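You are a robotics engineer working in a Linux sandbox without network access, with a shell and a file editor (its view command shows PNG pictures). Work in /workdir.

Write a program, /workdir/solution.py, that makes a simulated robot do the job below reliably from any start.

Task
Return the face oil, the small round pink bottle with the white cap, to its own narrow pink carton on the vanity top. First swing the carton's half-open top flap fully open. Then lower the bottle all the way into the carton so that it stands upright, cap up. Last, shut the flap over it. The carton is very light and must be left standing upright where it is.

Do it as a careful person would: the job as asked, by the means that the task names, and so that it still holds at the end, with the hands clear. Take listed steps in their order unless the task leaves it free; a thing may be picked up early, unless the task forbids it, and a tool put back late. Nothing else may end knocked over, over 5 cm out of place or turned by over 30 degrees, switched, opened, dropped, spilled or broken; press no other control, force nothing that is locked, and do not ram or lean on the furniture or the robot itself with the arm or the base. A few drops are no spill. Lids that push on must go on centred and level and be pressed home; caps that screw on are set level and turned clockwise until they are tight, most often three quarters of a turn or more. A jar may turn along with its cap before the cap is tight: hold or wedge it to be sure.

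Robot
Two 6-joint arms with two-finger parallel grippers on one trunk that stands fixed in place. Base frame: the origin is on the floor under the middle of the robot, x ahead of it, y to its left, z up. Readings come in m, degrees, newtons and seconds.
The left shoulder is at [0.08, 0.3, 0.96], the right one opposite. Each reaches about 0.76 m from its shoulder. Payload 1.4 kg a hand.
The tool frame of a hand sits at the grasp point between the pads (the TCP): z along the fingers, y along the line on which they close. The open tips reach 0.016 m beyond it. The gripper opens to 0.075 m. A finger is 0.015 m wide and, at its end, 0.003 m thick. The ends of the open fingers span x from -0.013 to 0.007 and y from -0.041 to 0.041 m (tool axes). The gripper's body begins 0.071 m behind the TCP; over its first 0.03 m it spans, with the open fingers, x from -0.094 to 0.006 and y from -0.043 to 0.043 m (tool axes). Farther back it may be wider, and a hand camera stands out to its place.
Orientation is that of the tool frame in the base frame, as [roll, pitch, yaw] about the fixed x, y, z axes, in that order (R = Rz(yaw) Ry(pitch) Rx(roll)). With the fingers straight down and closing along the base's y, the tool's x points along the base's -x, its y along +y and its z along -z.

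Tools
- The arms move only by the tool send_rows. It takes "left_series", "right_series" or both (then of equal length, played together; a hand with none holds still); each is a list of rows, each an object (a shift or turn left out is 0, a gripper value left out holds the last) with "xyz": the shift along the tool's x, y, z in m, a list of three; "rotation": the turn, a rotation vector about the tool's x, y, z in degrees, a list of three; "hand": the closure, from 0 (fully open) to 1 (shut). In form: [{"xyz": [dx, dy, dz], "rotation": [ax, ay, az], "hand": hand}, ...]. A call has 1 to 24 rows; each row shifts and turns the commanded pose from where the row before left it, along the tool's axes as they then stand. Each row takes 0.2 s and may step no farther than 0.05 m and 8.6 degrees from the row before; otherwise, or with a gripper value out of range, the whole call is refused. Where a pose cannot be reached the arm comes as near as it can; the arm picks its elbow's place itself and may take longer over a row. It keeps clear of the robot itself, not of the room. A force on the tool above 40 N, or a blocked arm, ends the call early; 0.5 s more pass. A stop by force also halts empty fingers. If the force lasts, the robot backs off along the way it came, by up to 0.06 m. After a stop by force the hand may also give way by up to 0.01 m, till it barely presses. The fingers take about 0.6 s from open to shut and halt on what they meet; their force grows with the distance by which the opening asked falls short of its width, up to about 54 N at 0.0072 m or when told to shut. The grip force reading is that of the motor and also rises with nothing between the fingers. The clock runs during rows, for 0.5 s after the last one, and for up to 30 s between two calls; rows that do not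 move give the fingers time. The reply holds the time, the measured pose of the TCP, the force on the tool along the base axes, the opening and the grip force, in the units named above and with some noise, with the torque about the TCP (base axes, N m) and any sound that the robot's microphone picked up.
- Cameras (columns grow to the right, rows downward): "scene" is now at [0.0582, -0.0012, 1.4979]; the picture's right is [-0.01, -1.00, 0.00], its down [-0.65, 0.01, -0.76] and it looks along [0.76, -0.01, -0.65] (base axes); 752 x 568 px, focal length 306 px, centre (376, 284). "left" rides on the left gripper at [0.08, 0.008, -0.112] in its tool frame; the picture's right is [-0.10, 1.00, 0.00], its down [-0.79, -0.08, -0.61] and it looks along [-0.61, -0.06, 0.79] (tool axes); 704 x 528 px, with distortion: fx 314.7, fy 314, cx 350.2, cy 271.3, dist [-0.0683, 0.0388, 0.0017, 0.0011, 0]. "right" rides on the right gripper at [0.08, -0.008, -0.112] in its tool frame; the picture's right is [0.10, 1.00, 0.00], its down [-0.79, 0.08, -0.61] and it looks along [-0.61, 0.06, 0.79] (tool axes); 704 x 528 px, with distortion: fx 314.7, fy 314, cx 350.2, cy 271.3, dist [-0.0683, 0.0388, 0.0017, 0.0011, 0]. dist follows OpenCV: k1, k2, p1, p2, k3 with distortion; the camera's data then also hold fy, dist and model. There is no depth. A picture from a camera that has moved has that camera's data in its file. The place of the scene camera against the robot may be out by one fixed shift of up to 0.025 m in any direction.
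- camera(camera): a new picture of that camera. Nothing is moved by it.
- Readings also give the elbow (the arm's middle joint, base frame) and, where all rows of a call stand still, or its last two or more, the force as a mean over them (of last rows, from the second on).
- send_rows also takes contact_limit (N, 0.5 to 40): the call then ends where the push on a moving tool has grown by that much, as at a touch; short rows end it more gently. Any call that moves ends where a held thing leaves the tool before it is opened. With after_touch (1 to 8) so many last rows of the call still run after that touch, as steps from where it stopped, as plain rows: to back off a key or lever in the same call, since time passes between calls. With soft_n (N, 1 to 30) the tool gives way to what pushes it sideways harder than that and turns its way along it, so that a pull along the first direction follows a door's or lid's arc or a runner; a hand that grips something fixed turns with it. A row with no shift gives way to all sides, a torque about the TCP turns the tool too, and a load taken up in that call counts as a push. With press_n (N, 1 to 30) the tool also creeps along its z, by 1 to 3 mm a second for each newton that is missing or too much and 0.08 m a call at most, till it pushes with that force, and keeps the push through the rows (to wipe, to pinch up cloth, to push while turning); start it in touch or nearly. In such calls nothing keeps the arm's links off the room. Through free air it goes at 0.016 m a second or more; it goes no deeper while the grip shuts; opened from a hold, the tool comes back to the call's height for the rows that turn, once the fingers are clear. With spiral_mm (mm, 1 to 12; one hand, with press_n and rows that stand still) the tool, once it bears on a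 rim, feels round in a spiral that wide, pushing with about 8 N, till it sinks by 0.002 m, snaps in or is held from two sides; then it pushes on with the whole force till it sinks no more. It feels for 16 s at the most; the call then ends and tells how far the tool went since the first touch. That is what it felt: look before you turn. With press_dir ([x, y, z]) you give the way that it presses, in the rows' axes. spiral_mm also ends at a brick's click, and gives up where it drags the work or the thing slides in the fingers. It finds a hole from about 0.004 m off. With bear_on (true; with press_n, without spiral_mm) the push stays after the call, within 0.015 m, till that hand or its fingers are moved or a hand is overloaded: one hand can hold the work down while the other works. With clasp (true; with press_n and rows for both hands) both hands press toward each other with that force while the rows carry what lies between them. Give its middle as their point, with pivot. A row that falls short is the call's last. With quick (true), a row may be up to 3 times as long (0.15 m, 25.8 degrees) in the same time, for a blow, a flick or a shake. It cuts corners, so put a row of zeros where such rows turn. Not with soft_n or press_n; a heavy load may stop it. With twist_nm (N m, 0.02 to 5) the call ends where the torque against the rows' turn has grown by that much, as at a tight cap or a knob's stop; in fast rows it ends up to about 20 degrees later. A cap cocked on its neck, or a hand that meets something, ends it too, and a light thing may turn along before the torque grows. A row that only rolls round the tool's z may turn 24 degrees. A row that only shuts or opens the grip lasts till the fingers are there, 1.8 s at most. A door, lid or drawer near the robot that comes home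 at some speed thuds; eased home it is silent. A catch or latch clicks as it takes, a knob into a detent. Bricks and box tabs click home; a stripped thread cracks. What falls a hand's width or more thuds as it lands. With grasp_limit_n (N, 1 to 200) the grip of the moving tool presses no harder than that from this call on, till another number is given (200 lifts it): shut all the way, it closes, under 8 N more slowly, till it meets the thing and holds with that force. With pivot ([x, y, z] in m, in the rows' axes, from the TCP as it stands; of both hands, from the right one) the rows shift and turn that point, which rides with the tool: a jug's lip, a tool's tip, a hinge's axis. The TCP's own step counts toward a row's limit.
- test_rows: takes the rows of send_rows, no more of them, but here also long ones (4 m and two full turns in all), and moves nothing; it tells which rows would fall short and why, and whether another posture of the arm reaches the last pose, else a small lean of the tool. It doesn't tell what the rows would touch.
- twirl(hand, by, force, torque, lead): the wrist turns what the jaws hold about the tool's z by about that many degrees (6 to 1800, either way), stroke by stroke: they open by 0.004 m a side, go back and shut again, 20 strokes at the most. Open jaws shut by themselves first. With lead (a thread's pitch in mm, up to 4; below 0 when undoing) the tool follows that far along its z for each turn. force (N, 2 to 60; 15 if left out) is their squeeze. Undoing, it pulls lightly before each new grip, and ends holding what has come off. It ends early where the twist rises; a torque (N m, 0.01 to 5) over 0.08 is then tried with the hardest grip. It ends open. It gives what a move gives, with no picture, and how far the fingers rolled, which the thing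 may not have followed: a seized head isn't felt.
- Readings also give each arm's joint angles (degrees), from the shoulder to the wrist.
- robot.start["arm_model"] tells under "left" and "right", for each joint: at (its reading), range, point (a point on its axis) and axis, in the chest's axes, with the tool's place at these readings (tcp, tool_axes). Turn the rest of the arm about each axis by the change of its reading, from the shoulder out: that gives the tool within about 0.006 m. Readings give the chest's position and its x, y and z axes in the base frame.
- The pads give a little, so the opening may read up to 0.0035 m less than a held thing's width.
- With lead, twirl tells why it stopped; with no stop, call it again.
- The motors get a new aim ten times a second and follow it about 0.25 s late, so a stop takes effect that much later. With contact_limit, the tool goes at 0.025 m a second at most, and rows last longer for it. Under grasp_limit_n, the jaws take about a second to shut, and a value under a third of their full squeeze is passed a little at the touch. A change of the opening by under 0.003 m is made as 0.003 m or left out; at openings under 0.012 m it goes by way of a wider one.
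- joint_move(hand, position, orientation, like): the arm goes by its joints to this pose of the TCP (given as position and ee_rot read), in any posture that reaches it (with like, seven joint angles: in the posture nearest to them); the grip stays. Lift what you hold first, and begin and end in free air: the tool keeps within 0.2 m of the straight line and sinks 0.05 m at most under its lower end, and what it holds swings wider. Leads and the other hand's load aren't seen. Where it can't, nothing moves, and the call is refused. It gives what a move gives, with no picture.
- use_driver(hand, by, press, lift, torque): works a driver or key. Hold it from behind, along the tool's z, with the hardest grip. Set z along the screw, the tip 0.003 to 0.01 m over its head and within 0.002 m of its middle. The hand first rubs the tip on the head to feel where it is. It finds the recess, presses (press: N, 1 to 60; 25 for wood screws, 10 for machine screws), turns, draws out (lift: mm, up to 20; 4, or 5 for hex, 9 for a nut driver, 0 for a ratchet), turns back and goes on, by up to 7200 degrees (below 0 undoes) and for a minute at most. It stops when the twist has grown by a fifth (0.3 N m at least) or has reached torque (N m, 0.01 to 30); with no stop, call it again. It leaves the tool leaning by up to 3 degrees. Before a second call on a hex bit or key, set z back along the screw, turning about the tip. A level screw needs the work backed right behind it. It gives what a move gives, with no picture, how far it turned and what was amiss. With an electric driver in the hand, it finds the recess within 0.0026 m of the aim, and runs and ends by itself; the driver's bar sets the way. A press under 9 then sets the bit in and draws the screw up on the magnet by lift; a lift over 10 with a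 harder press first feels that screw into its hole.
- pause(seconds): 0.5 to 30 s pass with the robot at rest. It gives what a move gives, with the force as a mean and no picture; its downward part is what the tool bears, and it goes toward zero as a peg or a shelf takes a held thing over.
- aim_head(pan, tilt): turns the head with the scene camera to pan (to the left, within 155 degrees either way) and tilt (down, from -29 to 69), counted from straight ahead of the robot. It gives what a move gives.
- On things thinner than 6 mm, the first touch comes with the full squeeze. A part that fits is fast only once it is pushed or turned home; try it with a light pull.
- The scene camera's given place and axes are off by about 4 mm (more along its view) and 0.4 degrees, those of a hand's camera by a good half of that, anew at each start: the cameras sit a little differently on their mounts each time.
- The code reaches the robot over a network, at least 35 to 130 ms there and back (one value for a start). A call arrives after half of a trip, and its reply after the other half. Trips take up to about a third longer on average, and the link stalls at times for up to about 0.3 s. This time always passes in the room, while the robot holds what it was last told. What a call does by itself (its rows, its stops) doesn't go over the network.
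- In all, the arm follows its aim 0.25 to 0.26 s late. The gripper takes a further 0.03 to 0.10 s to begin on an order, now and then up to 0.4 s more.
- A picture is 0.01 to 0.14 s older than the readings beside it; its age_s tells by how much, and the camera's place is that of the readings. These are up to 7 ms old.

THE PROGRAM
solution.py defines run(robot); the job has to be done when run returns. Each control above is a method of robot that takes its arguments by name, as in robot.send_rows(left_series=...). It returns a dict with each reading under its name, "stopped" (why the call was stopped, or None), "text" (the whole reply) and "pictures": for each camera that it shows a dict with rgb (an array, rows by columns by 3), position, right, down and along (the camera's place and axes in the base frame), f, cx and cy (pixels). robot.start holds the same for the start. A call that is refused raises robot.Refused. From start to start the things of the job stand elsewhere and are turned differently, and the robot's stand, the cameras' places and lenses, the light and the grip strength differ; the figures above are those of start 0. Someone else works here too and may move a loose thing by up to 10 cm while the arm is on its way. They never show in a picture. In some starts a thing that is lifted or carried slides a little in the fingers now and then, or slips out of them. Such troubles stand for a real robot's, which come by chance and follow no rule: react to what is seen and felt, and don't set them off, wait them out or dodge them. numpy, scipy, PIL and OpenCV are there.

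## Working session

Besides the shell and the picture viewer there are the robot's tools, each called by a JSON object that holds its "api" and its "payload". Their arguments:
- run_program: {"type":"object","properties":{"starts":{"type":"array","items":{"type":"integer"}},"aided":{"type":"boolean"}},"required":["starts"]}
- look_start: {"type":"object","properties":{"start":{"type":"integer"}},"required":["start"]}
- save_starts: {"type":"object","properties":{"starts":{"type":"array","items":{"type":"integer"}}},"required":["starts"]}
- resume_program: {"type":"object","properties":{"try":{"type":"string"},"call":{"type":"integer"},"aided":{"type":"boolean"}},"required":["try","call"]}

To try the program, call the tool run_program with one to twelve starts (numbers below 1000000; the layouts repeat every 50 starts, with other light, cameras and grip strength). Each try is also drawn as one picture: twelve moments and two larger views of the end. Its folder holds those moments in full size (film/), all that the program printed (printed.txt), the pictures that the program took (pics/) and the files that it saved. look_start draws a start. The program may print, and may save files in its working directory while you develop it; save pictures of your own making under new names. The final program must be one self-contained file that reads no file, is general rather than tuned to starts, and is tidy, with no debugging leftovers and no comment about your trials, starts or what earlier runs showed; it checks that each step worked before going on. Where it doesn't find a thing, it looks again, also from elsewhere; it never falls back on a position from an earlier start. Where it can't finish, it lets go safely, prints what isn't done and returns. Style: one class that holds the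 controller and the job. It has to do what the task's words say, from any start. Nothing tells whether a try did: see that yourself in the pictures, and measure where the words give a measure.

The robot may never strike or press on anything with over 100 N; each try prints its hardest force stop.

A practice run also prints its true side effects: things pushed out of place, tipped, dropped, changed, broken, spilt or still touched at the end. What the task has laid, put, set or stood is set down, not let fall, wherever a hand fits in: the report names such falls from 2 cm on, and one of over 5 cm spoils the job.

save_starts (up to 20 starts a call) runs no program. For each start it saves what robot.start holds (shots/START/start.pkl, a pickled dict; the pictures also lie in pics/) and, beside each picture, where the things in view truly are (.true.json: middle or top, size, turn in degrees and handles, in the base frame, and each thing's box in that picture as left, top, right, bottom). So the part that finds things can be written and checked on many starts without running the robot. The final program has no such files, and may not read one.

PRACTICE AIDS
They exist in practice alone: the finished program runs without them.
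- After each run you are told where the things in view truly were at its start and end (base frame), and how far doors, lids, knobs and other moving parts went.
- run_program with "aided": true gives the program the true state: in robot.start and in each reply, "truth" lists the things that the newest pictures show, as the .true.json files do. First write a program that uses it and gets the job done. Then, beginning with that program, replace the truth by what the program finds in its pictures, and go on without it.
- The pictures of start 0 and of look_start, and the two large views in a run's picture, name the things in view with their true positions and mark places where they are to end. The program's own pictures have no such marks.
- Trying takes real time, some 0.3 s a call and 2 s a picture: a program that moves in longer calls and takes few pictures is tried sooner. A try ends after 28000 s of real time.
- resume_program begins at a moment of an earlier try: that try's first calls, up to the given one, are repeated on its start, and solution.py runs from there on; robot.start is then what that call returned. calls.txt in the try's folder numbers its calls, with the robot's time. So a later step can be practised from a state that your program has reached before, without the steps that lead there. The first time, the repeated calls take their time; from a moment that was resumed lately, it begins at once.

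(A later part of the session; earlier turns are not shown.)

```bash
cd /workdir/dev; cat p3_solid.py p4_core.py
```

```text
# ---------------------------------------------------------------- clearances

def block(xs, ys, zs):
    return np.array([[x, y, z] for x in xs for y in ys for z in zs], float)


def drum(radius, low, high, middle=(0, 0), sides=10):
    ring = [radius / np.cos(np.pi / sides) * heading(2 * np.pi * k / sides) for k in range(sides)]
    return np.array([p + [*middle, z] for p in ring for z in (low, high)])


def solid(pieces, spacing):
    """Convex pieces as their face planes, with points spread along their edges."""
    planes, points = [], []
    for corners in pieces:
        hull = ConvexHull(corners)
        normals = hull.equations[:, :3]
        planes.append(np.unique(hull.equations.round(6), axis=0))
        points.append(corners[hull.vertices])
        edges = {tuple(sorted(np.delete(face, k))) for i, face in enumerate(hull.simplices) for k in range(3)
                 if normals[i] @ normals[hull.neighbors[i, k]] < 0.98}
        for a, b in (corners[list(edge)] for edge in edges):
            points.append(np.linspace(a, b, int(np.linalg.norm(b - a) / spacing) + 2)[1:-1])
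    points = np.vstack(points)
    middle = (points.min(0) + points.max(0)) / 2
    return SimpleNamespace(pieces=pieces, planes=np.vstack(planes), points=points, middle=middle,
                           radius=np.linalg.norm(points - middle, axis=1).max(),
                           firsts=np.cumsum([0] + [len(p) for p in planes[:-1]]))


def distance(body, T, points):
    """How far the points, carried by T, stay outside the body at the least."""
    planes = body.planes @ T
    beyond = planes[:, :3] @ points.T + planes[:, 3:]
    return min(piece.max(0).min() for piece in np.split(beyond, body.firsts[1:]))


def gap(one, at_one, two, at_two):
    T = inverse(at_one) @ at_two
    apart = np.linalg.norm(carry(T, two.middle) - one.middle) - one.radius - two.radius
    return apart if apart > 0.03 else min(distance(one, T, two.points), distance(two, inverse(T), one.points))


def room_between(bodies, scene):
    """The least gap between (solid, pose) bodies and a scene of (solid, pose, margin)."""
    return min((gap(*body, other, at) - margin for body in bodies for other, at, margin in scene), default=1.0)


def penalty(*rooms):
    """Grows as any of these spare distances runs out."""
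    return np.inf if min(rooms) < 0 else float(np.exp(-np.array(rooms) / 0.006).sum())


def shortest_path(lengths, passable):
    """The shortest path from node 0 to node 1 along passable edges, which are tested only as needed."""
    passable = lru_cache(None)(passable)
    while True:
        following, path = dijkstra(lengths, indices=1, return_predecessors=True)[1], [0]
        if following[0] < 0:
            return None
        while path[-1] != 1:
            path.append(following[path[-1]])
        barred = next(((a, b) for a, b in zip(path, path[1:]) if not passable(a, b)), None)
        if barred is None:
            return path
        lengths[barred] = lengths[barred[::-1]] = 0


def cost_of(plan):
    return plan.cost


@lru_cache(None)
def gripper(opening):
    both = [finger_corners(opening, side) for side in (-1, 1)]
    return solid([corners[a:b] for corners in both for a, b in ((0, 16), (12, 20), (16, 24))] + [
        block((-0.094, 0.007), (-0.046, 0.046), (-0.097, -0.059)), drum(0.033, -0.2, -0.095, (-0.0435, 0), 8),
        block((-0.01, 0.075), (-0.018, 0.018), (-0.135, -0.11)),
        block((0.068, 0.102), (-0.023, 0.023), (-0.137, -0.1))], 0.015)


def arm_bodies(hand, T, opening):
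    q = joint_angles(hand, T)
    points, pan = arm_chain(hand, q)[0], turn(q[0] * UP)
    return [(gripper(round(opening, 3)), T), (CUFF, frame(pan @ turn([0, sum(q[1:4]), 0]), points[2])),
            (FOREARM, frame(pan @ turn([0, sum(q[1:3]), 0]), points[1]))]


CUFF = solid([block((-0.08, 0.04), (-0.04, 0.04), (-0.03, WRIST + 0.03))], 0.04)
FOREARM = solid([block((-0.06, 0.04), (-0.04, 0.04), (-0.04, FORE))], 0.06)
CARTON = solid([BOUNDS["carton"]], 0.008)
WALLS = solid([block(xs, ys, (RIM - 0.02, RIM)) for side in (-1, 1) for xs, ys in (
    (side * np.array([HALF_LONG - 0.001, HALF_LONG]), (-HALF_WIDE, HALF_WIDE)),
    ((-HALF_LONG, HALF_LONG), side * np.array([HALF_WIDE - 0.001, HALF_WIDE])))], 0.002)
BOTTLE = solid([drum(BODY_R, 0, SHOULDER), drum(CAP_R, SHOULDER, BOTTLE_H)], 0.015)
LID = solid([block((-FLAP_LONG, 0), (-HALF_WIDE, HALF_WIDE), (-0.0005, 0.0005)),
             block((-TAB_AT - 0.0005, -TAB_AT + 0.0005), (-TAB_HALF, TAB_HALF), (-TAB_LONG, 0))], 0.003)
LID_POINTS = np.vstack([LID.points, block(np.arange(-0.041, -0.01, 0.003), np.arange(-0.015, 0.016, 0.003), [0])])
RIM_POINTS = WALLS.points[WALLS.points[:, 2] > RIM - 1e-4]
WEDGE = solid([np.vstack([finger_corners(0, side)[:16] for side in (-1, 1)])], 1)
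# The vanity and what stands on it, seen from the foot of the paper roll: the top, the basin's rim, the tap, the
# roll, three tall bottles, the cosmetics rack, the things in the corner, and the mirror's foot, yoke and head.
MIRROR = frame(turn(34 * DEG * UP), [-0.097, -0.158, 0.293])
VANITY = solid([block((-0.26, 0.3), (-0.4, 1.0), (-0.3, 0)), block((-0.22, 0.24), (0.395, 0.88), (0, 0.008)),
                block((0.05, 0.25), (0.55, 0.78), (0, 0.12)), drum(0.056, 0, 0.29),
                drum(0.033, 0, 0.14, (0.053, 0.086), 6), drum(0.033, 0, 0.205, (0.108, 0.14), 6),
                drum(0.055, 0, 0.275, (0.193, 0.219), 6), block((0.07, 0.26), (-0.05, 0.13), (0, 0.15)),
                block((-0.24, 0.1), (-0.42, -0.26), (0, 0.17)), drum(0.085, 0, 0.06, MIRROR[:2, 3], 8),
                carry(MIRROR, np.vstack([block((-0.145, 0.145), (-0.02, 0.02), (-0.06, 0.02)),
                                         block((-0.05, 0.05), (-0.02, 0.02), (-0.25, -0.15))])),
                carry(MIRROR @ frame(turn([-53 * DEG, 0, 0])), drum(0.122, -0.026, 0.026, sides=14))], 0.1)
# Grips on the cap, from steep to nearly level: the hand, and the bottle's pose in its tool frame.
GRIPS = [(hand, inverse(frame(axes, CAP_GRIP - axes @ TIP_CORNER)))
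         for hand in SIDE for axes in (pointing(0, pitch * DEG) for pitch in (58, 52, 64, 44, 70, 36, 76))]
# Where the top is free for standing the bottle aside.
SPOTS = block((-0.195, -0.13, -0.065, 0, 0.06), (0.04, 0.12, 0.2, 0.28, 0.35), [0])


def first_touch(points, axes, spot, sign):
    """Slides shut fingertips with these axes along sign * z through the spot (x, y) till they meet the points.

    Gives the tool's pose, the point that is met, and how much the way changes if the hand strays aside."""
    start = frame(axes, [*spot, points[0, 2] - sign * 0.06] - axes @ TIP)
    planes = WEDGE.planes @ inverse(start)
    strays = 0.004 * np.array([[0, 0, 0], [1, 0, 0], [-1, 0, 0], [0, 1, 0], [0, -1, 0]])
    rate = sign * planes[:, 2] + 1e-9
    travel = (planes[:, :3] @ points.T + planes[:, 3:] + (strays @ planes[:, :3].T)[..., None]) / rate[:, None]
    enter, leave = travel[:, rate > 0].max(1), travel[:, rate < 0].min(1)
    met = np.where(enter < leave, enter, 1)
    first = met.min(1)
    stray = np.abs(first - first[0]).max() if first[0] < 1 else 1.0
    return shifted(start, sign * min(first[0], 0.08) * UP), points[np.argmin(met[0])], stray


# ---------------------------------------------------------------- the controller and the job

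# Entries of the estimated state. Of an arm: fixed joint offsets, the joints' play at the moment and
# the camera's seat; the head camera's seat; small changes to the poses of the things; the flap's angle.
OFFSET = {"left": np.arange(0, 6), "right": np.arange(18, 24)}
PLAY = {hand: entries + 6 for hand, entries in OFFSET.items()}
SEAT = {"left": np.arange(12, 18), "right": np.arange(30, 36), "scene": np.arange(36, 42)}
POSE = {"carton": np.arange(42, 48), "bottle": np.arange(48, 54)}
FLAP = 54
OFFSET_SPREAD = np.array([0.7, 1.3, 1.3, 2.2, 2.0, 2.6]) * DEG
PLAY_SPREAD = np.array([0.10, 0.12, 0.15, 0.15, 0.15, 0.20]) * DEG
BACKLASH = 0.2 * DEG
# How far a joint's aim has to lead its reading, going down and going up.
LAG = np.array([[-0.24, -0.68, -0.82, -0.4, -0.3, -0.28], [0.29, 0.6, 0.22, 0.6, 0.4, 0.35]]) * DEG
STRAY = np.array([15, 15, 20, 25, 30, 40]) * DEG
STIFFNESS = np.array([80, 80, 80, 10, 10, 10])
PARTS = {"carton": ("carton", "flap"), "bottle": ("bottle",)}
HOME = {hand: frame(pointing(-10 * side * DEG, 30 * DEG), [0.28, 0.27 * side, 1.08]) for hand, side in SIDE.items()}


def upright(shift, yaw):
    """Spread of a pose that stands on the top."""
    return [shift, shift, 2e-4, 1e-3, 1e-3, yaw]


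class FaceOilJob:
    """Keeps one estimate of both arms, the cameras and the things, and does the job by it.

    A step that goes amiss raises RuntimeError; the hands then draw back, and the step begins anew."""

    def __init__(self, robot):
        self.robot = robot
        self.reading = robot.start
        self.x, self.spread = np.zeros(FLAP + 1), np.eye(FLAP + 1)
        self.base = {}
        self.carrier = None
        self.packed = False
        self.roll = None
        self.setbacks = 0
        self.arms = {}
        for hand, side in SIDE.items():
            read = self.read_pose(hand)
            seat = inverse(read) @ prepare(robot.start["pictures"][hand]).pose
            seat[:3, 3] = LENS * [1, side, 1]
            self.arms[hand] = SimpleNamespace(seat=seat, seat_checks=0, aim=read, angles=joint_angles(hand, read),
                                              slack=0.0, lag=LAG.copy())
            self.forget(OFFSET[hand], OFFSET_SPREAD)
            self.forget(PLAY[hand], PLAY_SPREAD)
            self.forget(SEAT[hand], [0.002] * 3 + [0.004] * 3)
        self.forget(SEAT["scene"], [0.012] * 3 + [0.007] * 3)
        self.set_flap(45 * DEG, 5 * DEG)

    # ------------------------------------------------------------ the estimate

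    def forget(self, entries, sizes):
        self.spread[entries, :] = 0
        self.spread[:, entries] = 0
        self.spread[entries, entries] = np.square(sizes)

    def shake(self, name, sizes, height=0.0):
        """Allows for a thing's having shifted, or turned about its point at that height."""
        lever = np.eye(6)
        lever[0, 4], lever[1, 3] = -height, height
        self.spread[np.ix_(POSE[name], POSE[name])] += lever @ np.diag(np.square(sizes)) @ lever.T

    def put(self, name, pose, sizes):
        self.base[name] = pose
        self.x[POSE[name]] = 0
        self.forget(POSE[name], sizes)

    def set_flap(self, angle, doubt):
        self.x[FLAP] = angle
        self.forget([FLAP], [doubt])

    def hand_over(self, carrier):
        """From now on the bottle rides with that hand, or with none."""
        bottle, self.carrier = self.pose("bottle"), carrier
        self.put("bottle", inverse(self.pose(carrier)) @ bottle if carrier else bottle, [1e-4] * 6)

    def read_pose(self, hand):
        R = Rotation.from_euler("xyz", self.reading[hand + "_ee_rot"], degrees=True).as_matrix()
        return frame(R, self.reading[hand + "_position"])

    def opening(self, hand):
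        return max(self.reading[hand + "_opening"], 0.0)

    def pose(self, name, x=None):
        """Where a hand or a thing truly is."""
        x = self.x if x is None else x
        if name in SIDE:
            arm = self.arms[name]
            return tool_pose(name, arm.angles + x[OFFSET[name]] + x[PLAY[name]] + [arm.slack, 0, 0, 0, 0, 0])
        if name == "flap":
            return self.pose("carton", x) @ flap_frame(x[FLAP])
        T = self.base[name] @ twist(x[POSE[name]])
        return self.pose(self.carrier, x) @ T if name == "bottle" and self.carrier else T

    def doubt(self, hand):
        """How unsure the hand's place is against the carton's, as a length."""
        def apart(x):
            return self.pose(hand, x)[:3, 3] - (self.pose("carton", x)[:3, 3] if "carton" in self.base else 0)
        J = np.column_stack([apart(self.x + 1e-6 * step) - apart(self.x) for step in np.eye(FLAP + 1)]) / 1e-6
        return np.sqrt(np.linalg.eigvalsh(J @ self.spread @ J.T)[2])

    def lens_pose(self, pic, x):
        if pic.camera == "scene":
            return pic.pose @ twist(x[SEAT["scene"]])
        return self.pose(pic.camera, x) @ self.arms[pic.camera].seat @ twist(x[SEAT[pic.camera]])

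    def parts_in(self, pic, x):
        view = inverse(self.lens_pose(pic, x))
        return {part: view @ self.pose(part, x) for name in self.base for part in PARTS[name]}

    def free_entries(self, pic):
        hands = [hand for hand in SIDE if hand in (pic.camera, self.carrier)]
        return np.concatenate([SEAT[pic.camera], [FLAP]] + [POSE[name] for name in self.base]
                              + [entries[hand] for hand in hands for entries in (OFFSET, PLAY)])

    # ------------------------------------------------------------ looking

    def picture(self, camera):
        """A new picture, with the robot's own arms marked as covering it."""
        pic = prepare(self.robot.camera(camera=camera)["pictures"][camera])
        pic.camera = camera
        if camera in SIDE and self.arms[camera].seat_checks < 2 and self.opening(camera) > OPEN - 0.0008:
            self.check_seat(pic)
        view = inverse(self.lens_pose(pic, self.x))
        farthest = max([carry(view, self.pose(name)[:3, 3] + 0.1 * UP)[2] for name in self.base], default=9)
        for hand in SIDE:
            pieces = [carry(view @ T, piece) for body, T in arm_bodies(hand, self.pose(hand), self.opening(hand))
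                      for piece in body.pieces]
            for piece in pieces[:6] if hand == camera else pieces:
                if piece[:, 2].min() < farthest + 0.03:
                    hide(pic, piece, 5 if camera == OTHER[hand] else 3)
        return pic

    def check_seat(self, pic):
        """Finds how the hand's camera sits from where it shows the open fingers."""
        arm, entries = self.arms[pic.camera], SEAT[pic.camera]
        fit = fit_edges(pic, lambda x: {"tool": inverse(arm.seat @ twist(x[entries]))},
                        lambda parts: finger_edges(pic, parts), entries, self.x, self.spread, self.x, (7, 5, 3, 2))
        if fit.support.get("tool", 0) > 0.5:
            self.x, self.spread = fit.x, fit.spread
            arm.seat_checks += 1

    def fit(self, pic, names, lead, spin=0.0):
        """Fits the named parts to the picture, after sliding the thing `lead` to where it is seen."""
        x = self.x.copy()
        x[POSE[lead][5]] += spin
        place, free = (lambda state: self.parts_in(pic, state)), self.free_entries(pic)
        parts = place(x)
        J = pixel_shifts(pic, place, x, free, BOUNDS[lead].mean(0)[None], np.array([lead]))[0]
        doubt = J @ self.spread @ J.T
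        reach = min(3 * np.sqrt(np.linalg.eigvalsh(doubt)[1]), 160)
        if reach > 9 and not (lead == "bottle" and self.carrier):
            shift, _ = slide(pic, {part: parts[part] for part in PARTS[lead]}, reach)
            x += self.spread @ J.T @ np.linalg.solve(doubt + np.eye(2), shift)
        reaches, spacing = ((4, 3, 2, 2), 2.5) if pic.camera == "scene" else ((9, 6, 4, 3, 2, 2), 4)
        fit = fit_edges(pic, place, lambda parts: thing_edges(pic, parts, names, spacing),
                        free, self.x, self.spread, x, reaches)
        borne_out = [part for part in names if part == lead or fit.support.get(part, 1) > 0.45]
        if len(borne_out) < len(names) and fit.support.get(lead, 0) > 0.3:
            better = self.fit(pic, borne_out, lead, spin)
            better.support, better.count = {**fit.support, **better.support}, {**fit.count, **better.count}
            return better
        fit.reach, fit.merit = reach, fit.support.get(lead, 0) - 0.06 * max(fit.surprise - 3.5, 0)
        return fit

    def match(self, pic, name):
        """Refines the estimate by the picture, following a thing that was nudged a little. True if the thing
        is about where it was thought to be, False if it isn't, None if the picture can't tell."""
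        names, spread = [part for thing in self.base for part in PARTS[thing]], self.spread.copy()
        fit = self.fit(pic, names, name)
        vague = fit.reach > 20
        if fit.count.get(name, 0) < (45 if vague and pic.camera in SIDE else 12):
            return None
        if fit.merit < 0.68:
            if name == "bottle" and self.carrier:
                self.shake(name, [0.003] * 3 + [0.1, 0.1, 0.001], BOTTLE_H)
            else:
                self.shake(name, upright(0.006, 0.15 * (name == "carton")))
            nudged = max((self.fit(pic, names, name, spin) for spin in ((0, -0.2, 0.2) if name == "carton" else (0,))),
                         key=lambda other: other.merit * (other.count.get(name, 0) >= 12))
            self.spread = spread
            if nudged.merit > max(fit.merit + 0.08, 0.64) and nudged.count[name] >= 12:
                fit = nudged
        if fit.merit < (0.68 if vague else 0.52):
            return False
        self.x, self.spread = fit.x, fit.spread
        return True

    def look(self, camera, name):
        return self.match(self.picture(camera), name)

    def confirm(self, name, *cameras):
        """Asks one camera after the other till one can tell if the thing is in its place; once a step has
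        gone amiss twice, a camera that misses it is overruled by one that shows it."""
        for camera in cameras:
            seen = self.look(camera, name)
            if seen:
                return
            if seen is False and self.setbacks < 2:
                break
        raise RuntimeError(f"the {name} isn't where it was")

    def read_flap(self, camera):
        """Finds the flap at whatever angle it stands; False if the picture doesn't show it well."""
        pic = self.picture(camera)
        self.forget([FLAP], [8 * DEG])
        self.match(pic, "carton")
        x, spread, fits = self.x, self.spread, []
        for angle in flap_guesses(pic, self.parts_in(pic, x)):
            self.x, self.spread = x.copy(), spread.copy()
            self.set_flap(angle, 5 * DEG)
            fits.append(self.fit(pic, PARTS["carton"], "carton"))
        self.x, self.spread = x, spread
        fits = [fit for fit in fits if fit.count.get("flap", 0) > 8 and min(fit.support.values()) > 0.5]
        if fits:
            best = max(fits, key=lambda fit: (fit.support["flap"] - 0.4) * fit.count["flap"])
            self.x, self.spread = best.x, best.spread
        return bool(fits)

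    def search(self, pic, name):
        """Looks all over the picture for a standing thing of unknown place."""
        lens, found = self.lens_pose(pic, self.x), []
        for pixel in pink_spots(pic)[:14]:
            way = lens[:3, :3] @ rays(pic, pixel)
            spot = lens[:3, 3] + way * (TOP + (0.05 if name == "carton" else 0.035) - lens[2, 3]) / way[2]
            if not (way[2] < 0 and 0.25 < spot[0] < 0.82 and abs(spot[1]) < 0.5):
                continue
            for yaw in np.arange(0, 360, 15 if name == "carton" else 360) * DEG:
                T = inverse(lens) @ frame(turn(yaw * UP), [*spot[:2], TOP])
                parts = {name: T, "flap": T @ flap_frame(self.x[FLAP])}
                score = slide(pic, {part: parts[part] for part in PARTS[name]}, 0.035 * pic.f[0] / T[2, 3])[1]
                found.append((score, lens @ T))
        best = None
        for score, T in sorted(found, key=lambda entry: -entry[0])[:6]:
            self.put(name, T, upright(0.02, 0.2 if name == "carton" else 1e-3))
            fit = self.fit(pic, PARTS[name], name)
            fit.base, fit.merit = T, fit.merit + score + 0.3 * fit.support.get("flap", 0)
            if fit.support.get(name, 0) > 0.6 and fit.merit > (best.merit if best else 1.1):
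                best = fit
        if best is None:
            self.base.pop(name, None)
            return False
        self.base[name], self.x, self.spread = best.base, best.x, best.spread
        return True

    # ------------------------------------------------------------ moving

    def take(self, reply):
        """Takes in new readings; what was known of the joints' play fades as they move."""
        self.reading = reply
        for hand, arm in self.arms.items():
            angles = joint_angles(hand, self.read_pose(hand))
            moved = np.abs(angles - arm.angles)
            arm.slack = np.clip(arm.slack - (angles[0] - arm.angles[0]), -BACKLASH, BACKLASH)
            arm.angles = angles
            kept = np.exp(-moved / (6 * DEG) - moved.max() / (20 * DEG))
            entries = PLAY[hand]
            self.x[entries] *= kept
            self.spread[entries, :] *= kept[:, None]
            self.spread[:, entries] *= kept
            self.spread[entries, entries] += PLAY_SPREAD ** 2 * (1 - kept ** 2)

    def send(self, hand, aims, **options):
        """Leads the arm's aim through these poses."""
        arm, rows = self.arms[hand], []
        for target in aims:
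            start, whole = arm.aim, inverse(arm.aim) @ target
            count = 1 + int(max(np.linalg.norm(whole[:3, 3]) / 0.048, np.linalg.norm(turn_vector(whole[:3, :3])) / (8.3 * DEG)))
            for k in range(count):
                step = inverse(arm.aim) @ between(start, target, (k + 1) / count)
                xyz, rotation = step[:3, 3].round(4), (turn_vector(step[:3, :3]) / DEG).round(2)
                arm.aim = arm.aim @ frame(turn(rotation * DEG), xyz)
                rows.append({"xyz": xyz.tolist(), "rotation": rotation.tolist()})
        for first in range(0, len(rows), 24):
            self.take(self.robot.send_rows(**{hand + "_series": rows[first:first + 24]}, **options))
            if self.reading["stopped"]:
                arm.aim = self.read_pose(hand)
                raise RuntimeError(f"the {hand} arm was stopped: {self.reading['stopped']}")

    def follow(self, hand, poses, free=True):
        """One row for each pose. Every joint is aimed past its goal by what its friction holds back,
        and a move that ends in free air shows anew how much that is."""
        arm = self.arms[hand]
        at, aim = arm.angles.copy(), joint_angles(hand, arm.aim)
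        aims, way, run = [], np.zeros(6, int), np.zeros(6)
        link = at[0] + arm.slack
        for i, T in enumerate(poses):
            goal = joint_angles(hand, T) - self.x[OFFSET[hand]] - self.x[PLAY[hand]]
            if abs(goal[0] - link) > 0.04 * DEG:
                link, goal[0] = goal[0], goal[0] + BACKLASH * np.sign(goal[0] - link)
            else:
                goal[0] = at[0]
            moves = np.abs(goal - at) > 0.04 * DEG
            new = np.where(moves, goal > at, way)
            lag = arm.lag[new, np.arange(6)]
            if i == 0:
                aims += list(np.linspace(aim, np.where(moves, at + lag, aim), 4)[1:])
            run = np.where(new == way, run, 0) + moves * np.abs(goal - at)
            at, way, aim = np.where(moves, goal, at), new, np.where(moves, goal + lag, aim)
            aims.append(aim)
        self.send(hand, [tool_pose(hand, np.clip(q, LOW, HIGH)) for q in aims])
        if free:
            news = np.clip(aim - arm.angles - arm.lag[way, np.arange(6)], -0.5 * DEG, 0.5 * DEG) * (run > 0.12 * DEG)
            arm.lag += 0.3 * news + 0.08 * np.outer([-1, 1], news * (2 * way - 1))

    def go(self, hand, goal, pace=0.005, free=True):
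        """Straight to the goal, easing in at its end."""
        start = self.pose(hand)
        self.follow(hand, [between(start, goal, share) for share in eased(span(start, goal), pace)], free)

    def lean(self, hand, force):
        """Bears down with the fingertips: each soft joint is aimed as far ahead as its share of the force asks."""
        arm = self.arms[hand]
        heights = [carry(tool_pose(hand, arm.angles + step), TIP)[2] for step in 1e-6 * np.eye(7, 6)]
        torque = force * (heights[6] - np.array(heights[:6])) / 1e-6
        friction = arm.lag.mean(0) + np.clip(torque / 0.05, -1, 1) * np.diff(arm.lag, axis=0)[0] / 2
        aims = np.linspace(joint_angles(hand, arm.aim), arm.angles + friction + torque / STIFFNESS, 9)[1:]
        self.send(hand, [tool_pose(hand, np.clip(q, LOW, HIGH)) for q in aims])

    def miss(self, hand, goal, point=TIP):
        return carry(self.pose(hand), point) - carry(goal, point)

    def settle(self, hand, goal, tolerance=0.0015, point=TIP):
        """Goes to the goal till the hand's point has come to rest near enough."""
        for k in range(4):
            if np.linalg.norm(self.miss(hand, goal, point)) > tolerance * (1 + k / 4):
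                self.go(hand, goal, 0.003)

    def squeeze(self, hand, opening, **options):
        self.take(self.robot.send_rows(**{hand + "_series": [{"hand": float(np.clip(1 - opening / OPEN, 0, 1))}]}, **options))
```

```bash
cd /workdir/dev; cat p5_plan.py
```

```text
    # ------------------------------------------------------------ planning

    def scene(self, *names):
        """The vanity and the named things or arms as (solid, pose, margin)."""
        lens = self.lens_pose(self.roll.pic, self.x)
        way = lens[:3, :3] @ rays(self.roll.pic, self.roll.pixel)
        spot = lens[:3, 3] + way * (ROLL_TOP - lens[2, 3]) / way[2]
        scene = [(VANITY, frame(None, [*spot[:2], TOP]), 0.004)]
        for name in names:
            if name in SIDE:
                scene += [(*body, 0.003) for body in self.bodies(name, self.pose(name))]
            elif name == "carton" and name in self.base:
                scene += [(CARTON, self.pose(name), 0.003), (LID, self.pose("flap"), 0.003)]
            elif name == "bottle" and name in self.base and not self.carrier:
                scene.append((BOTTLE, self.pose(name), 0.005))
        return scene

    def bodies(self, hand, T):
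        """The arm's solids, and the bottle if it carries that, with the tool at T."""
        load = [(BOTTLE, T @ self.held())] if self.carrier == hand else []
        return arm_bodies(hand, T, self.opening(hand)) + load

    def held(self):
        return inverse(self.pose(self.carrier)) @ self.pose("bottle")

    def joint_room(self, hand, T):
        """How far the joints stay from their limits, as a length."""
        q = joint_angles(hand, T) - self.x[OFFSET[hand]]
        return 0.04 * np.minimum(q - LOW, HIGH - q).min()

    def room(self, hand, T, opening, scene):
        spare = self.joint_room(hand, T)
        return spare if spare < 0 else min(spare, room_between(arm_bodies(hand, T, opening), scene))

    def bearings(self, hand, place, width, step):
        """Headings of the fingers around the one in which the arm points at the place."""
        own = np.arctan2(place[1] - 0.3 * SIDE[hand], place[0] - 0.06)
        return [own + off * DEG for off in sorted(range(-width, width + 1, step), key=abs)]

    def way_in(self, hand, T, opening, scene, slopes):
        """The roomiest of the straight ways that lead to T from behind and above, as a vector back from T."""
        back = -unit(T[:3, 2] * [1, 1, 0])
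        ways = [np.cos(slope * DEG) * back + np.sin(slope * DEG) * UP for slope in slopes]
        rooms = [min(self.room(hand, shifted(T, far * way), opening, scene) + 0.004 - 0.1 * far
                     for far in (0.01, 0.022, 0.04)) for way in ways]
        return ways[np.argmax(rooms)], max(rooms)

    def way_out(self, hand):
        """The straight way, as a shift, on which the hand gains room soonest."""
        T, scene = self.pose(hand), self.scene("carton", "bottle", OTHER[hand])
        back = np.arctan2(-T[1, 2], -T[0, 2])
        ways = [np.cos(slope * DEG) * heading(back + aside * DEG) + np.sin(slope * DEG) * UP
                for slope in (0, 25, 50, 70) for aside in (0, -35, 35, -75, 75)] + [UP]

        def crowding(way):
            stops = [shifted(T, far * way) for far in (0.005, 0.012, 0.024, 0.04)]
            return sum(np.exp(-room_between(self.bodies(hand, stop), scene) / 0.005) * weight
                       + 100 * (self.joint_room(hand, stop) < 0) for stop, weight in zip(stops, (1, 2, 3, 5)))
        return 0.04 * min(ways, key=crowding)

    def route(self, hand, goal):
        """Legs, straight in the joints, that lead the hand clear of everything to the goal: by way of stops
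        behind and above both ends, or else of stops picked at random."""
        scene, start = self.scene("carton", "bottle", OTHER[hand]), self.pose(hand)
        ends = [(T, room_between(self.bodies(hand, T), scene)) for T in (start, goal)]
        handy = [HOME[hand]] + [shifted(T, above * UP - behind * unit(T[:3, 2] * [1, 1, 0])) for T in (start, goal)
                                for behind, above in ((0, 0.04), (0.04, 0.02), (0.04, 0.07), (0, 0.09), (0.09, 0.04),
                                                      (0.09, 0.12), (0.16, 0.1))]
        dice = np.random.default_rng(self.setbacks)

        def stray():
            a, b = (joint_angles(hand, T) for T in dice.choice([start, goal, start, goal, *handy[::4]], 2))
            return tool_pose(hand, a + dice.random() * (b - a) + dice.random() * dice.normal(0, STRAY))

        for share, extra in ((1, 0), (0.7, 0), (0.7, 60), (0.5, 160)):
            wanted = share * min(0.009 + 2 * self.doubt(hand), 0.028)

            def free(T):
                needed = min([wanted] + [room - 0.003 + 0.15 * span(end, T) for end, room in ends])
                return room_between(self.bodies(hand, T), scene) >= needed

            stops = [start, goal] + [T for T in handy + [stray() for _ in range(extra)]
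                                     if self.joint_room(hand, T) > 0 and free(T)]
            path = shortest_path(np.array([[span(A, B) + 0.02 for A in stops] for B in stops]), lambda a, b: all(
                map(free, dice.permutation(joint_line(hand, stops[a], stops[b], 0.012)))))
            if path:
                return [stops[i] for i in path[1:]]
        raise RuntimeError(f"the {hand} hand has no clear way")

    def viewpoint(self, hand, name, far, height=0.07, busy=()):
        """A roomy pose from which the hand's camera looks down on a thing, past the other thing; busy are poses
        that the other hand will take, and are best seen from the side."""
        target, lens = carry(self.pose(name), height * UP), self.arms[hand].seat[:3, 3]
        scene = self.scene("carton", "bottle", OTHER[hand])
        scene += [(*body, 0.01) for T in busy for body in self.bodies(OTHER[hand], T)]
        others = [self.pose(other)[:3, 3] for other in self.base if other != name and not self.carrier]
        options = []
        for (k, azimuth), pitch, more in product(enumerate(self.bearings(hand, target, 60, 12)), (40, 50, 28, 62),
                                                 (0, 0.04, 0.09)):
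            R = pointing(azimuth, pitch * DEG)
            T = frame(R, target - R @ (lens + (far + more) * SIGHT))
            cost = 0.03 * k + abs(pitch - 42) / 60 + 8 * more + penalty(self.room(hand, T, OPEN, scene) / 2)
            for spot in others:
                ahead, aside = ((spot - carry(T, lens)) @ turn(azimuth * UP))[:2]
                cost += np.exp(-(aside / (0.02 + 0.1 * abs(ahead))) ** 2) * (1.5 if ahead < far else 0.6)
            options.append((cost + sum((unit(B[:2, 2]) @ heading(azimuth)[:2]) ** 2 for B in busy[:1]), T))
        cost, T = min(options, key=lambda option: option[0])
        if cost == np.inf:
            raise RuntimeError(f"the {hand} hand has no place to look from")
        return T

    def swings(self, hand, angles, scene):
        """Ways for the shut fingertips to push the flap through these angles."""
        carton, sign = self.pose("carton"), np.sign(angles[-1] - angles[0])
        for azimuth, pitch, roll in product(self.bearings(hand, carton[:3, 3], 72, 9), (58, 71, 84, 97),
                                            (0, -40, 40, -80, 80)):
            R = pointing(azimuth, pitch * DEG, roll * DEG)
            if self.joint_room(hand, frame(R, carry(carton, [0, 0, RIM + 0.015]) - R @ TIP)) < -0.002:
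                continue
            axes = carton[:3, :3].T @ R
            across = float(np.clip(-0.014 * unit(axes[:2, 2])[1], -0.011, 0.011))
            for anchor in [(-0.027, across), (-0.034, across)] + [(-0.021, 1.25 * across)] * bool(sign < 0):
                poses, least = [], np.ones(4)
                for F in map(flap_frame, angles):
                    T, point, stray = first_touch(LID_POINTS, F[:3, :3].T @ axes, anchor, sign)
                    T = F @ shifted(T, -sign * 0.004 * UP)
                    lever = -point[0] - (0.0175 if sign > 0 else 0.0115)
                    if stray > 0.008 or lever < 0 or gap(gripper(0), T, LID, F) < 0:
                        break
                    beside = gap(gripper(0), T, CARTON, np.eye(4)) - 0.002
                    least = np.minimum(least, [2 * (0.008 - stray), 0.004 + 2 * lever, 2 * beside,
                                               self.room(hand, carton @ T, 0, scene)])
                    if least.min() < 0:
                        break
                    poses.append(carton @ T)
                else:
                    yield SimpleNamespace(hand=hand, axes=axes, anchor=anchor, sign=sign, poses=poses,
                                          reach=angles[-1], cost=penalty(*least) + abs(roll) / 300)

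    def holds(self, hand, angles, scene):
        """Ways to hold the carton by its walls while the flap swings through these angles."""
        carton = self.pose("carton")
        things = scene + [(CARTON, carton, 0.003), (LID, carton @ flap_frame(angles[0]), 0.003)]
        for face, pitch, inside in product(range(4), (56, 62, 68, 74, 80), (0.016, 0.026)):
            half, width = (HALF_LONG, 2 * HALF_WIDE) if face % 2 == 0 else (HALF_WIDE, 2 * HALF_LONG)
            axes = pointing(face * np.pi / 2, pitch * DEG)
            T = frame(axes, (inside - half) * heading(face * np.pi / 2) - axes @ TIP)
            T[2, 3] += max(0.014 - carry(T, gripper(OPEN).points)[:, 2].min(), 0.03)
            room = self.room(hand, carton @ T, OPEN, things)
            if room > 0:
                way, on_way = self.way_in(hand, carton @ T, OPEN, things, (15, 40, 70))
                free = min(gap(gripper(width), T, LID, flap_frame(angle)) for angle in angles) - 0.002
                yield SimpleNamespace(hand=hand, at=T, width=width, way=way,
                                      cost=penalty(room, on_way, 2 * free) + 0.2 * (inside < 0.02))

    def presses(self, hand, angles, scene):
        """Ways to hold the carton down with shut fingertips on its rim, far from the hinge."""
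        carton = self.pose("carton")
        things = scene + [(CARTON, carton, 0), (LID, carton @ flap_frame(angles[0]), 0)]
        for azimuth, pitch, roll in product(self.bearings(hand, carton[:3, 3], 72, 9), (62, 74, 86), (0, -40, 40)):
            axes = carton[:3, :3].T @ pointing(azimuth, pitch * DEG, roll * DEG)
            across = float(np.clip(-0.025 * unit(axes[:2, 2])[1], -0.011, 0.011))
            for along in (-0.014, -0.006):
                T, point, stray = first_touch(RIM_POINTS, axes, (along, across), -1)
                room = self.room(hand, carton @ T, 0, scene) if stray < 0.006 and point[0] < 0 else 0
                if room > 0:
                    raised = shifted(T, 0.005 * UP)
                    way, on_way = self.way_in(hand, carton @ raised, 0, things, (10, 30, 55))
                    free = min(gap(gripper(0), raised, LID, flap_frame(angle)) for angle in angles) - 0.002
                    yield SimpleNamespace(hand=hand, at=T, width=0, way=way, cost=abs(roll) / 200 + penalty(
                        room, 2 * on_way, 2 * free, 2 * (0.006 - stray)))

    def plan_stage(self, start, end, scene, held):
        """The swing that takes the flap from start to end with the most room, with a hold by the other hand
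        if the carton is to be held."""
        carton, angles, pairs = self.pose("carton"), flap_angles(start, end), []
        for hand in SIDE:
            holds = [None]
            if held:
                holds = [*self.holds(OTHER[hand], angles, scene), *self.presses(OTHER[hand], angles, scene)]
                holds = [hold for hold in holds if hold.cost < np.inf]
            pairs += product(holds, self.swings(hand, angles, scene) if holds else [])
        best = SimpleNamespace(cost=np.inf)
        for hope, hold, swing in sorted(((swing.cost + (hold.cost if hold else 0), hold, swing) for hold, swing in pairs),
                                        key=lambda entry: entry[0])[:3000]:
            if hope >= best.cost:
                break
            other = [(*body, 0.004) for body in arm_bodies(hold.hand, carton @ hold.at, hold.width)] if hold else []
            cost = hope
            for T in swing.poses:
                if cost < best.cost:
                    cost = max(cost, hope + 2 * penalty(room_between([(gripper(0), T)], other)))
            if cost < best.cost:
                things = scene + other + [(CARTON, carton, 0), (LID, carton @ flap_frame(start), 0)]
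                way, on_way = self.way_in(swing.hand, swing.poses[0], 0, things, (0, 20, 45, 70))
                plan = SimpleNamespace(cost=cost + penalty(2 * on_way), hold=hold, swing=swing, way=way)
                best = min(best, plan, key=cost_of)
        return best

    def plan_flap(self, end, scene):
        """The stages, one or more, that take the flap from where it stands to this end."""
        start, best = self.x[FLAP], SimpleNamespace(cost=np.inf, stages=[])
        stage = lru_cache(None)(lambda a, b: self.plan_stage(a, b, scene, end > start))
        for rests in ([], [102], [84], [120], [66], [138], [76, 116]):
            rests = [rest * DEG for rest in rests if (rest * DEG - start) * np.sign(end - start) > 12 * DEG]
            angles = sorted([start, end] + rests, reverse=bool(end < start))
            plan = SimpleNamespace(cost=0, stages=[])
            for a, b in zip(angles, angles[1:]):
                if plan.cost < best.cost:
                    plan.stages.append(stage(a, b))
                    plan.cost += plan.stages[-1].cost + 0.6
            best = min(best, plan, key=cost_of)
            if best.cost < 3.2 + 0.9 * len(best.stages) + 0.5 * bool(rests):
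                break
        return best

    def lowering(self, hand, held, only=None):
        """The heading in which the hand takes the bottle, held like this, deepest into the open carton."""
        carton, scene, best = self.pose("carton"), self.scene(), SimpleNamespace(cost=np.inf)
        rim = [(WALLS, carton, 0.0018), (LID, carton @ flap_frame(FLAP_STOP), 0.004)]
        for azimuth in self.bearings(hand, carton[:3, 3], 72, 6) if only is None else [only]:
            def at(z):
                return holding(held, azimuth, carry(carton, z * UP))
            room = min(self.room(hand, at(z), 0.03, scene) for z in (RIM + 0.018, 0.01))
            if room > 0:
                lowest = next((z for z in np.arange(FLOOR, 0.04, 0.001)
                               if room_between([(gripper(0.027), at(z))], rim) > 0), np.inf)
                cost = 1.5 * penalty(room) + lowest / 0.006 + 3 * (lowest > 0.022)
                best = min(best, SimpleNamespace(cost=cost, azimuth=azimuth, lowest=lowest), key=cost_of)
        return best

    def standing(self, hand, held, foot):
        """The roomiest pose in which the hand holds the bottle like this while it stands on that spot."""
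        scene, best = self.scene("carton"), SimpleNamespace(cost=np.inf)
        for azimuth in self.bearings(hand, foot, 72, 12):
            T = holding(held, azimuth, foot)
            room = min(self.room(hand, shifted(T, rise * UP), NARROW, scene) for rise in (0, 0.04))
            if penalty(room) < best.cost:
                way, on_way = self.way_in(hand, T, NARROW, scene, (30, 50, 70))
                best = min(best, SimpleNamespace(cost=penalty(room, on_way), hand=hand, pose=T, way=way, azimuth=azimuth),
                           key=cost_of)
        return best

    def plan_pick(self, foot, onward):
        """The grip on the cap of a bottle standing on that spot, given what each of the GRIPS costs further on."""
        best = SimpleNamespace(cost=np.inf)
        for cost, (hand, held) in zip(onward, GRIPS):
            if cost < best.cost:
                plan = self.standing(hand, held, foot)
                plan.cost += cost
                best = min(best, plan, key=cost_of)
        return best

    def free_spots(self, stages=()):
        """Spots for the bottle with their costs, by their room from the things and the arms in these stages."""
        scene, carton = self.scene("carton"), self.pose("carton")
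        for stage in stages:
            poses = [(stage.hold.hand, carton @ stage.hold.at, stage.hold.way, OPEN)]
            poses += [(stage.swing.hand, T, stage.way, 0) for T in stage.swing.poses]
            scene += [(*body, 0.005) for hand, T, way, opening in poses for far in (0, 0.05)
                      for body in arm_bodies(hand, shifted(T, far * way), opening)]
        spots = [(penalty(*[room_between([(BOTTLE, frame(None, spot + lift * UP))], some) / 3 - 0.004
                            for lift, some in ((0.06, scene[:1]), (0, scene[1:]))]), spot)
                 for spot in carry(scene[0][1], SPOTS)]
        return sorted((entry for entry in spots if entry[0] < np.inf), key=lambda entry: entry[0])

    def packing_costs(self):
        return [self.lowering(*grip).cost for grip in GRIPS]

    def plan_parking(self, stages):
        """The grip and the spot for standing the bottle out of these stages' way, handy for being packed."""
        packing, best = self.packing_costs(), SimpleNamespace(cost=np.inf)
        picking = [self.standing(*grip, self.pose("bottle")[:3, 3]).cost for grip in GRIPS]
        for crowding, spot in self.free_spots(stages)[:14]:
            cost = 2 * crowding + self.plan_pick(spot, packing).cost
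            if cost < best.cost:
                onward = [self.standing(*grip, spot).cost + abs(np.arccos(-grip[1][2, 2]) - 0.9) if first < np.inf
                          else np.inf for first, grip in zip(picking, GRIPS)]
                cost += min(np.add(picking, onward))
                best = min(best, SimpleNamespace(cost=cost, spot=spot, onward=onward), key=cost_of)
        return best
```

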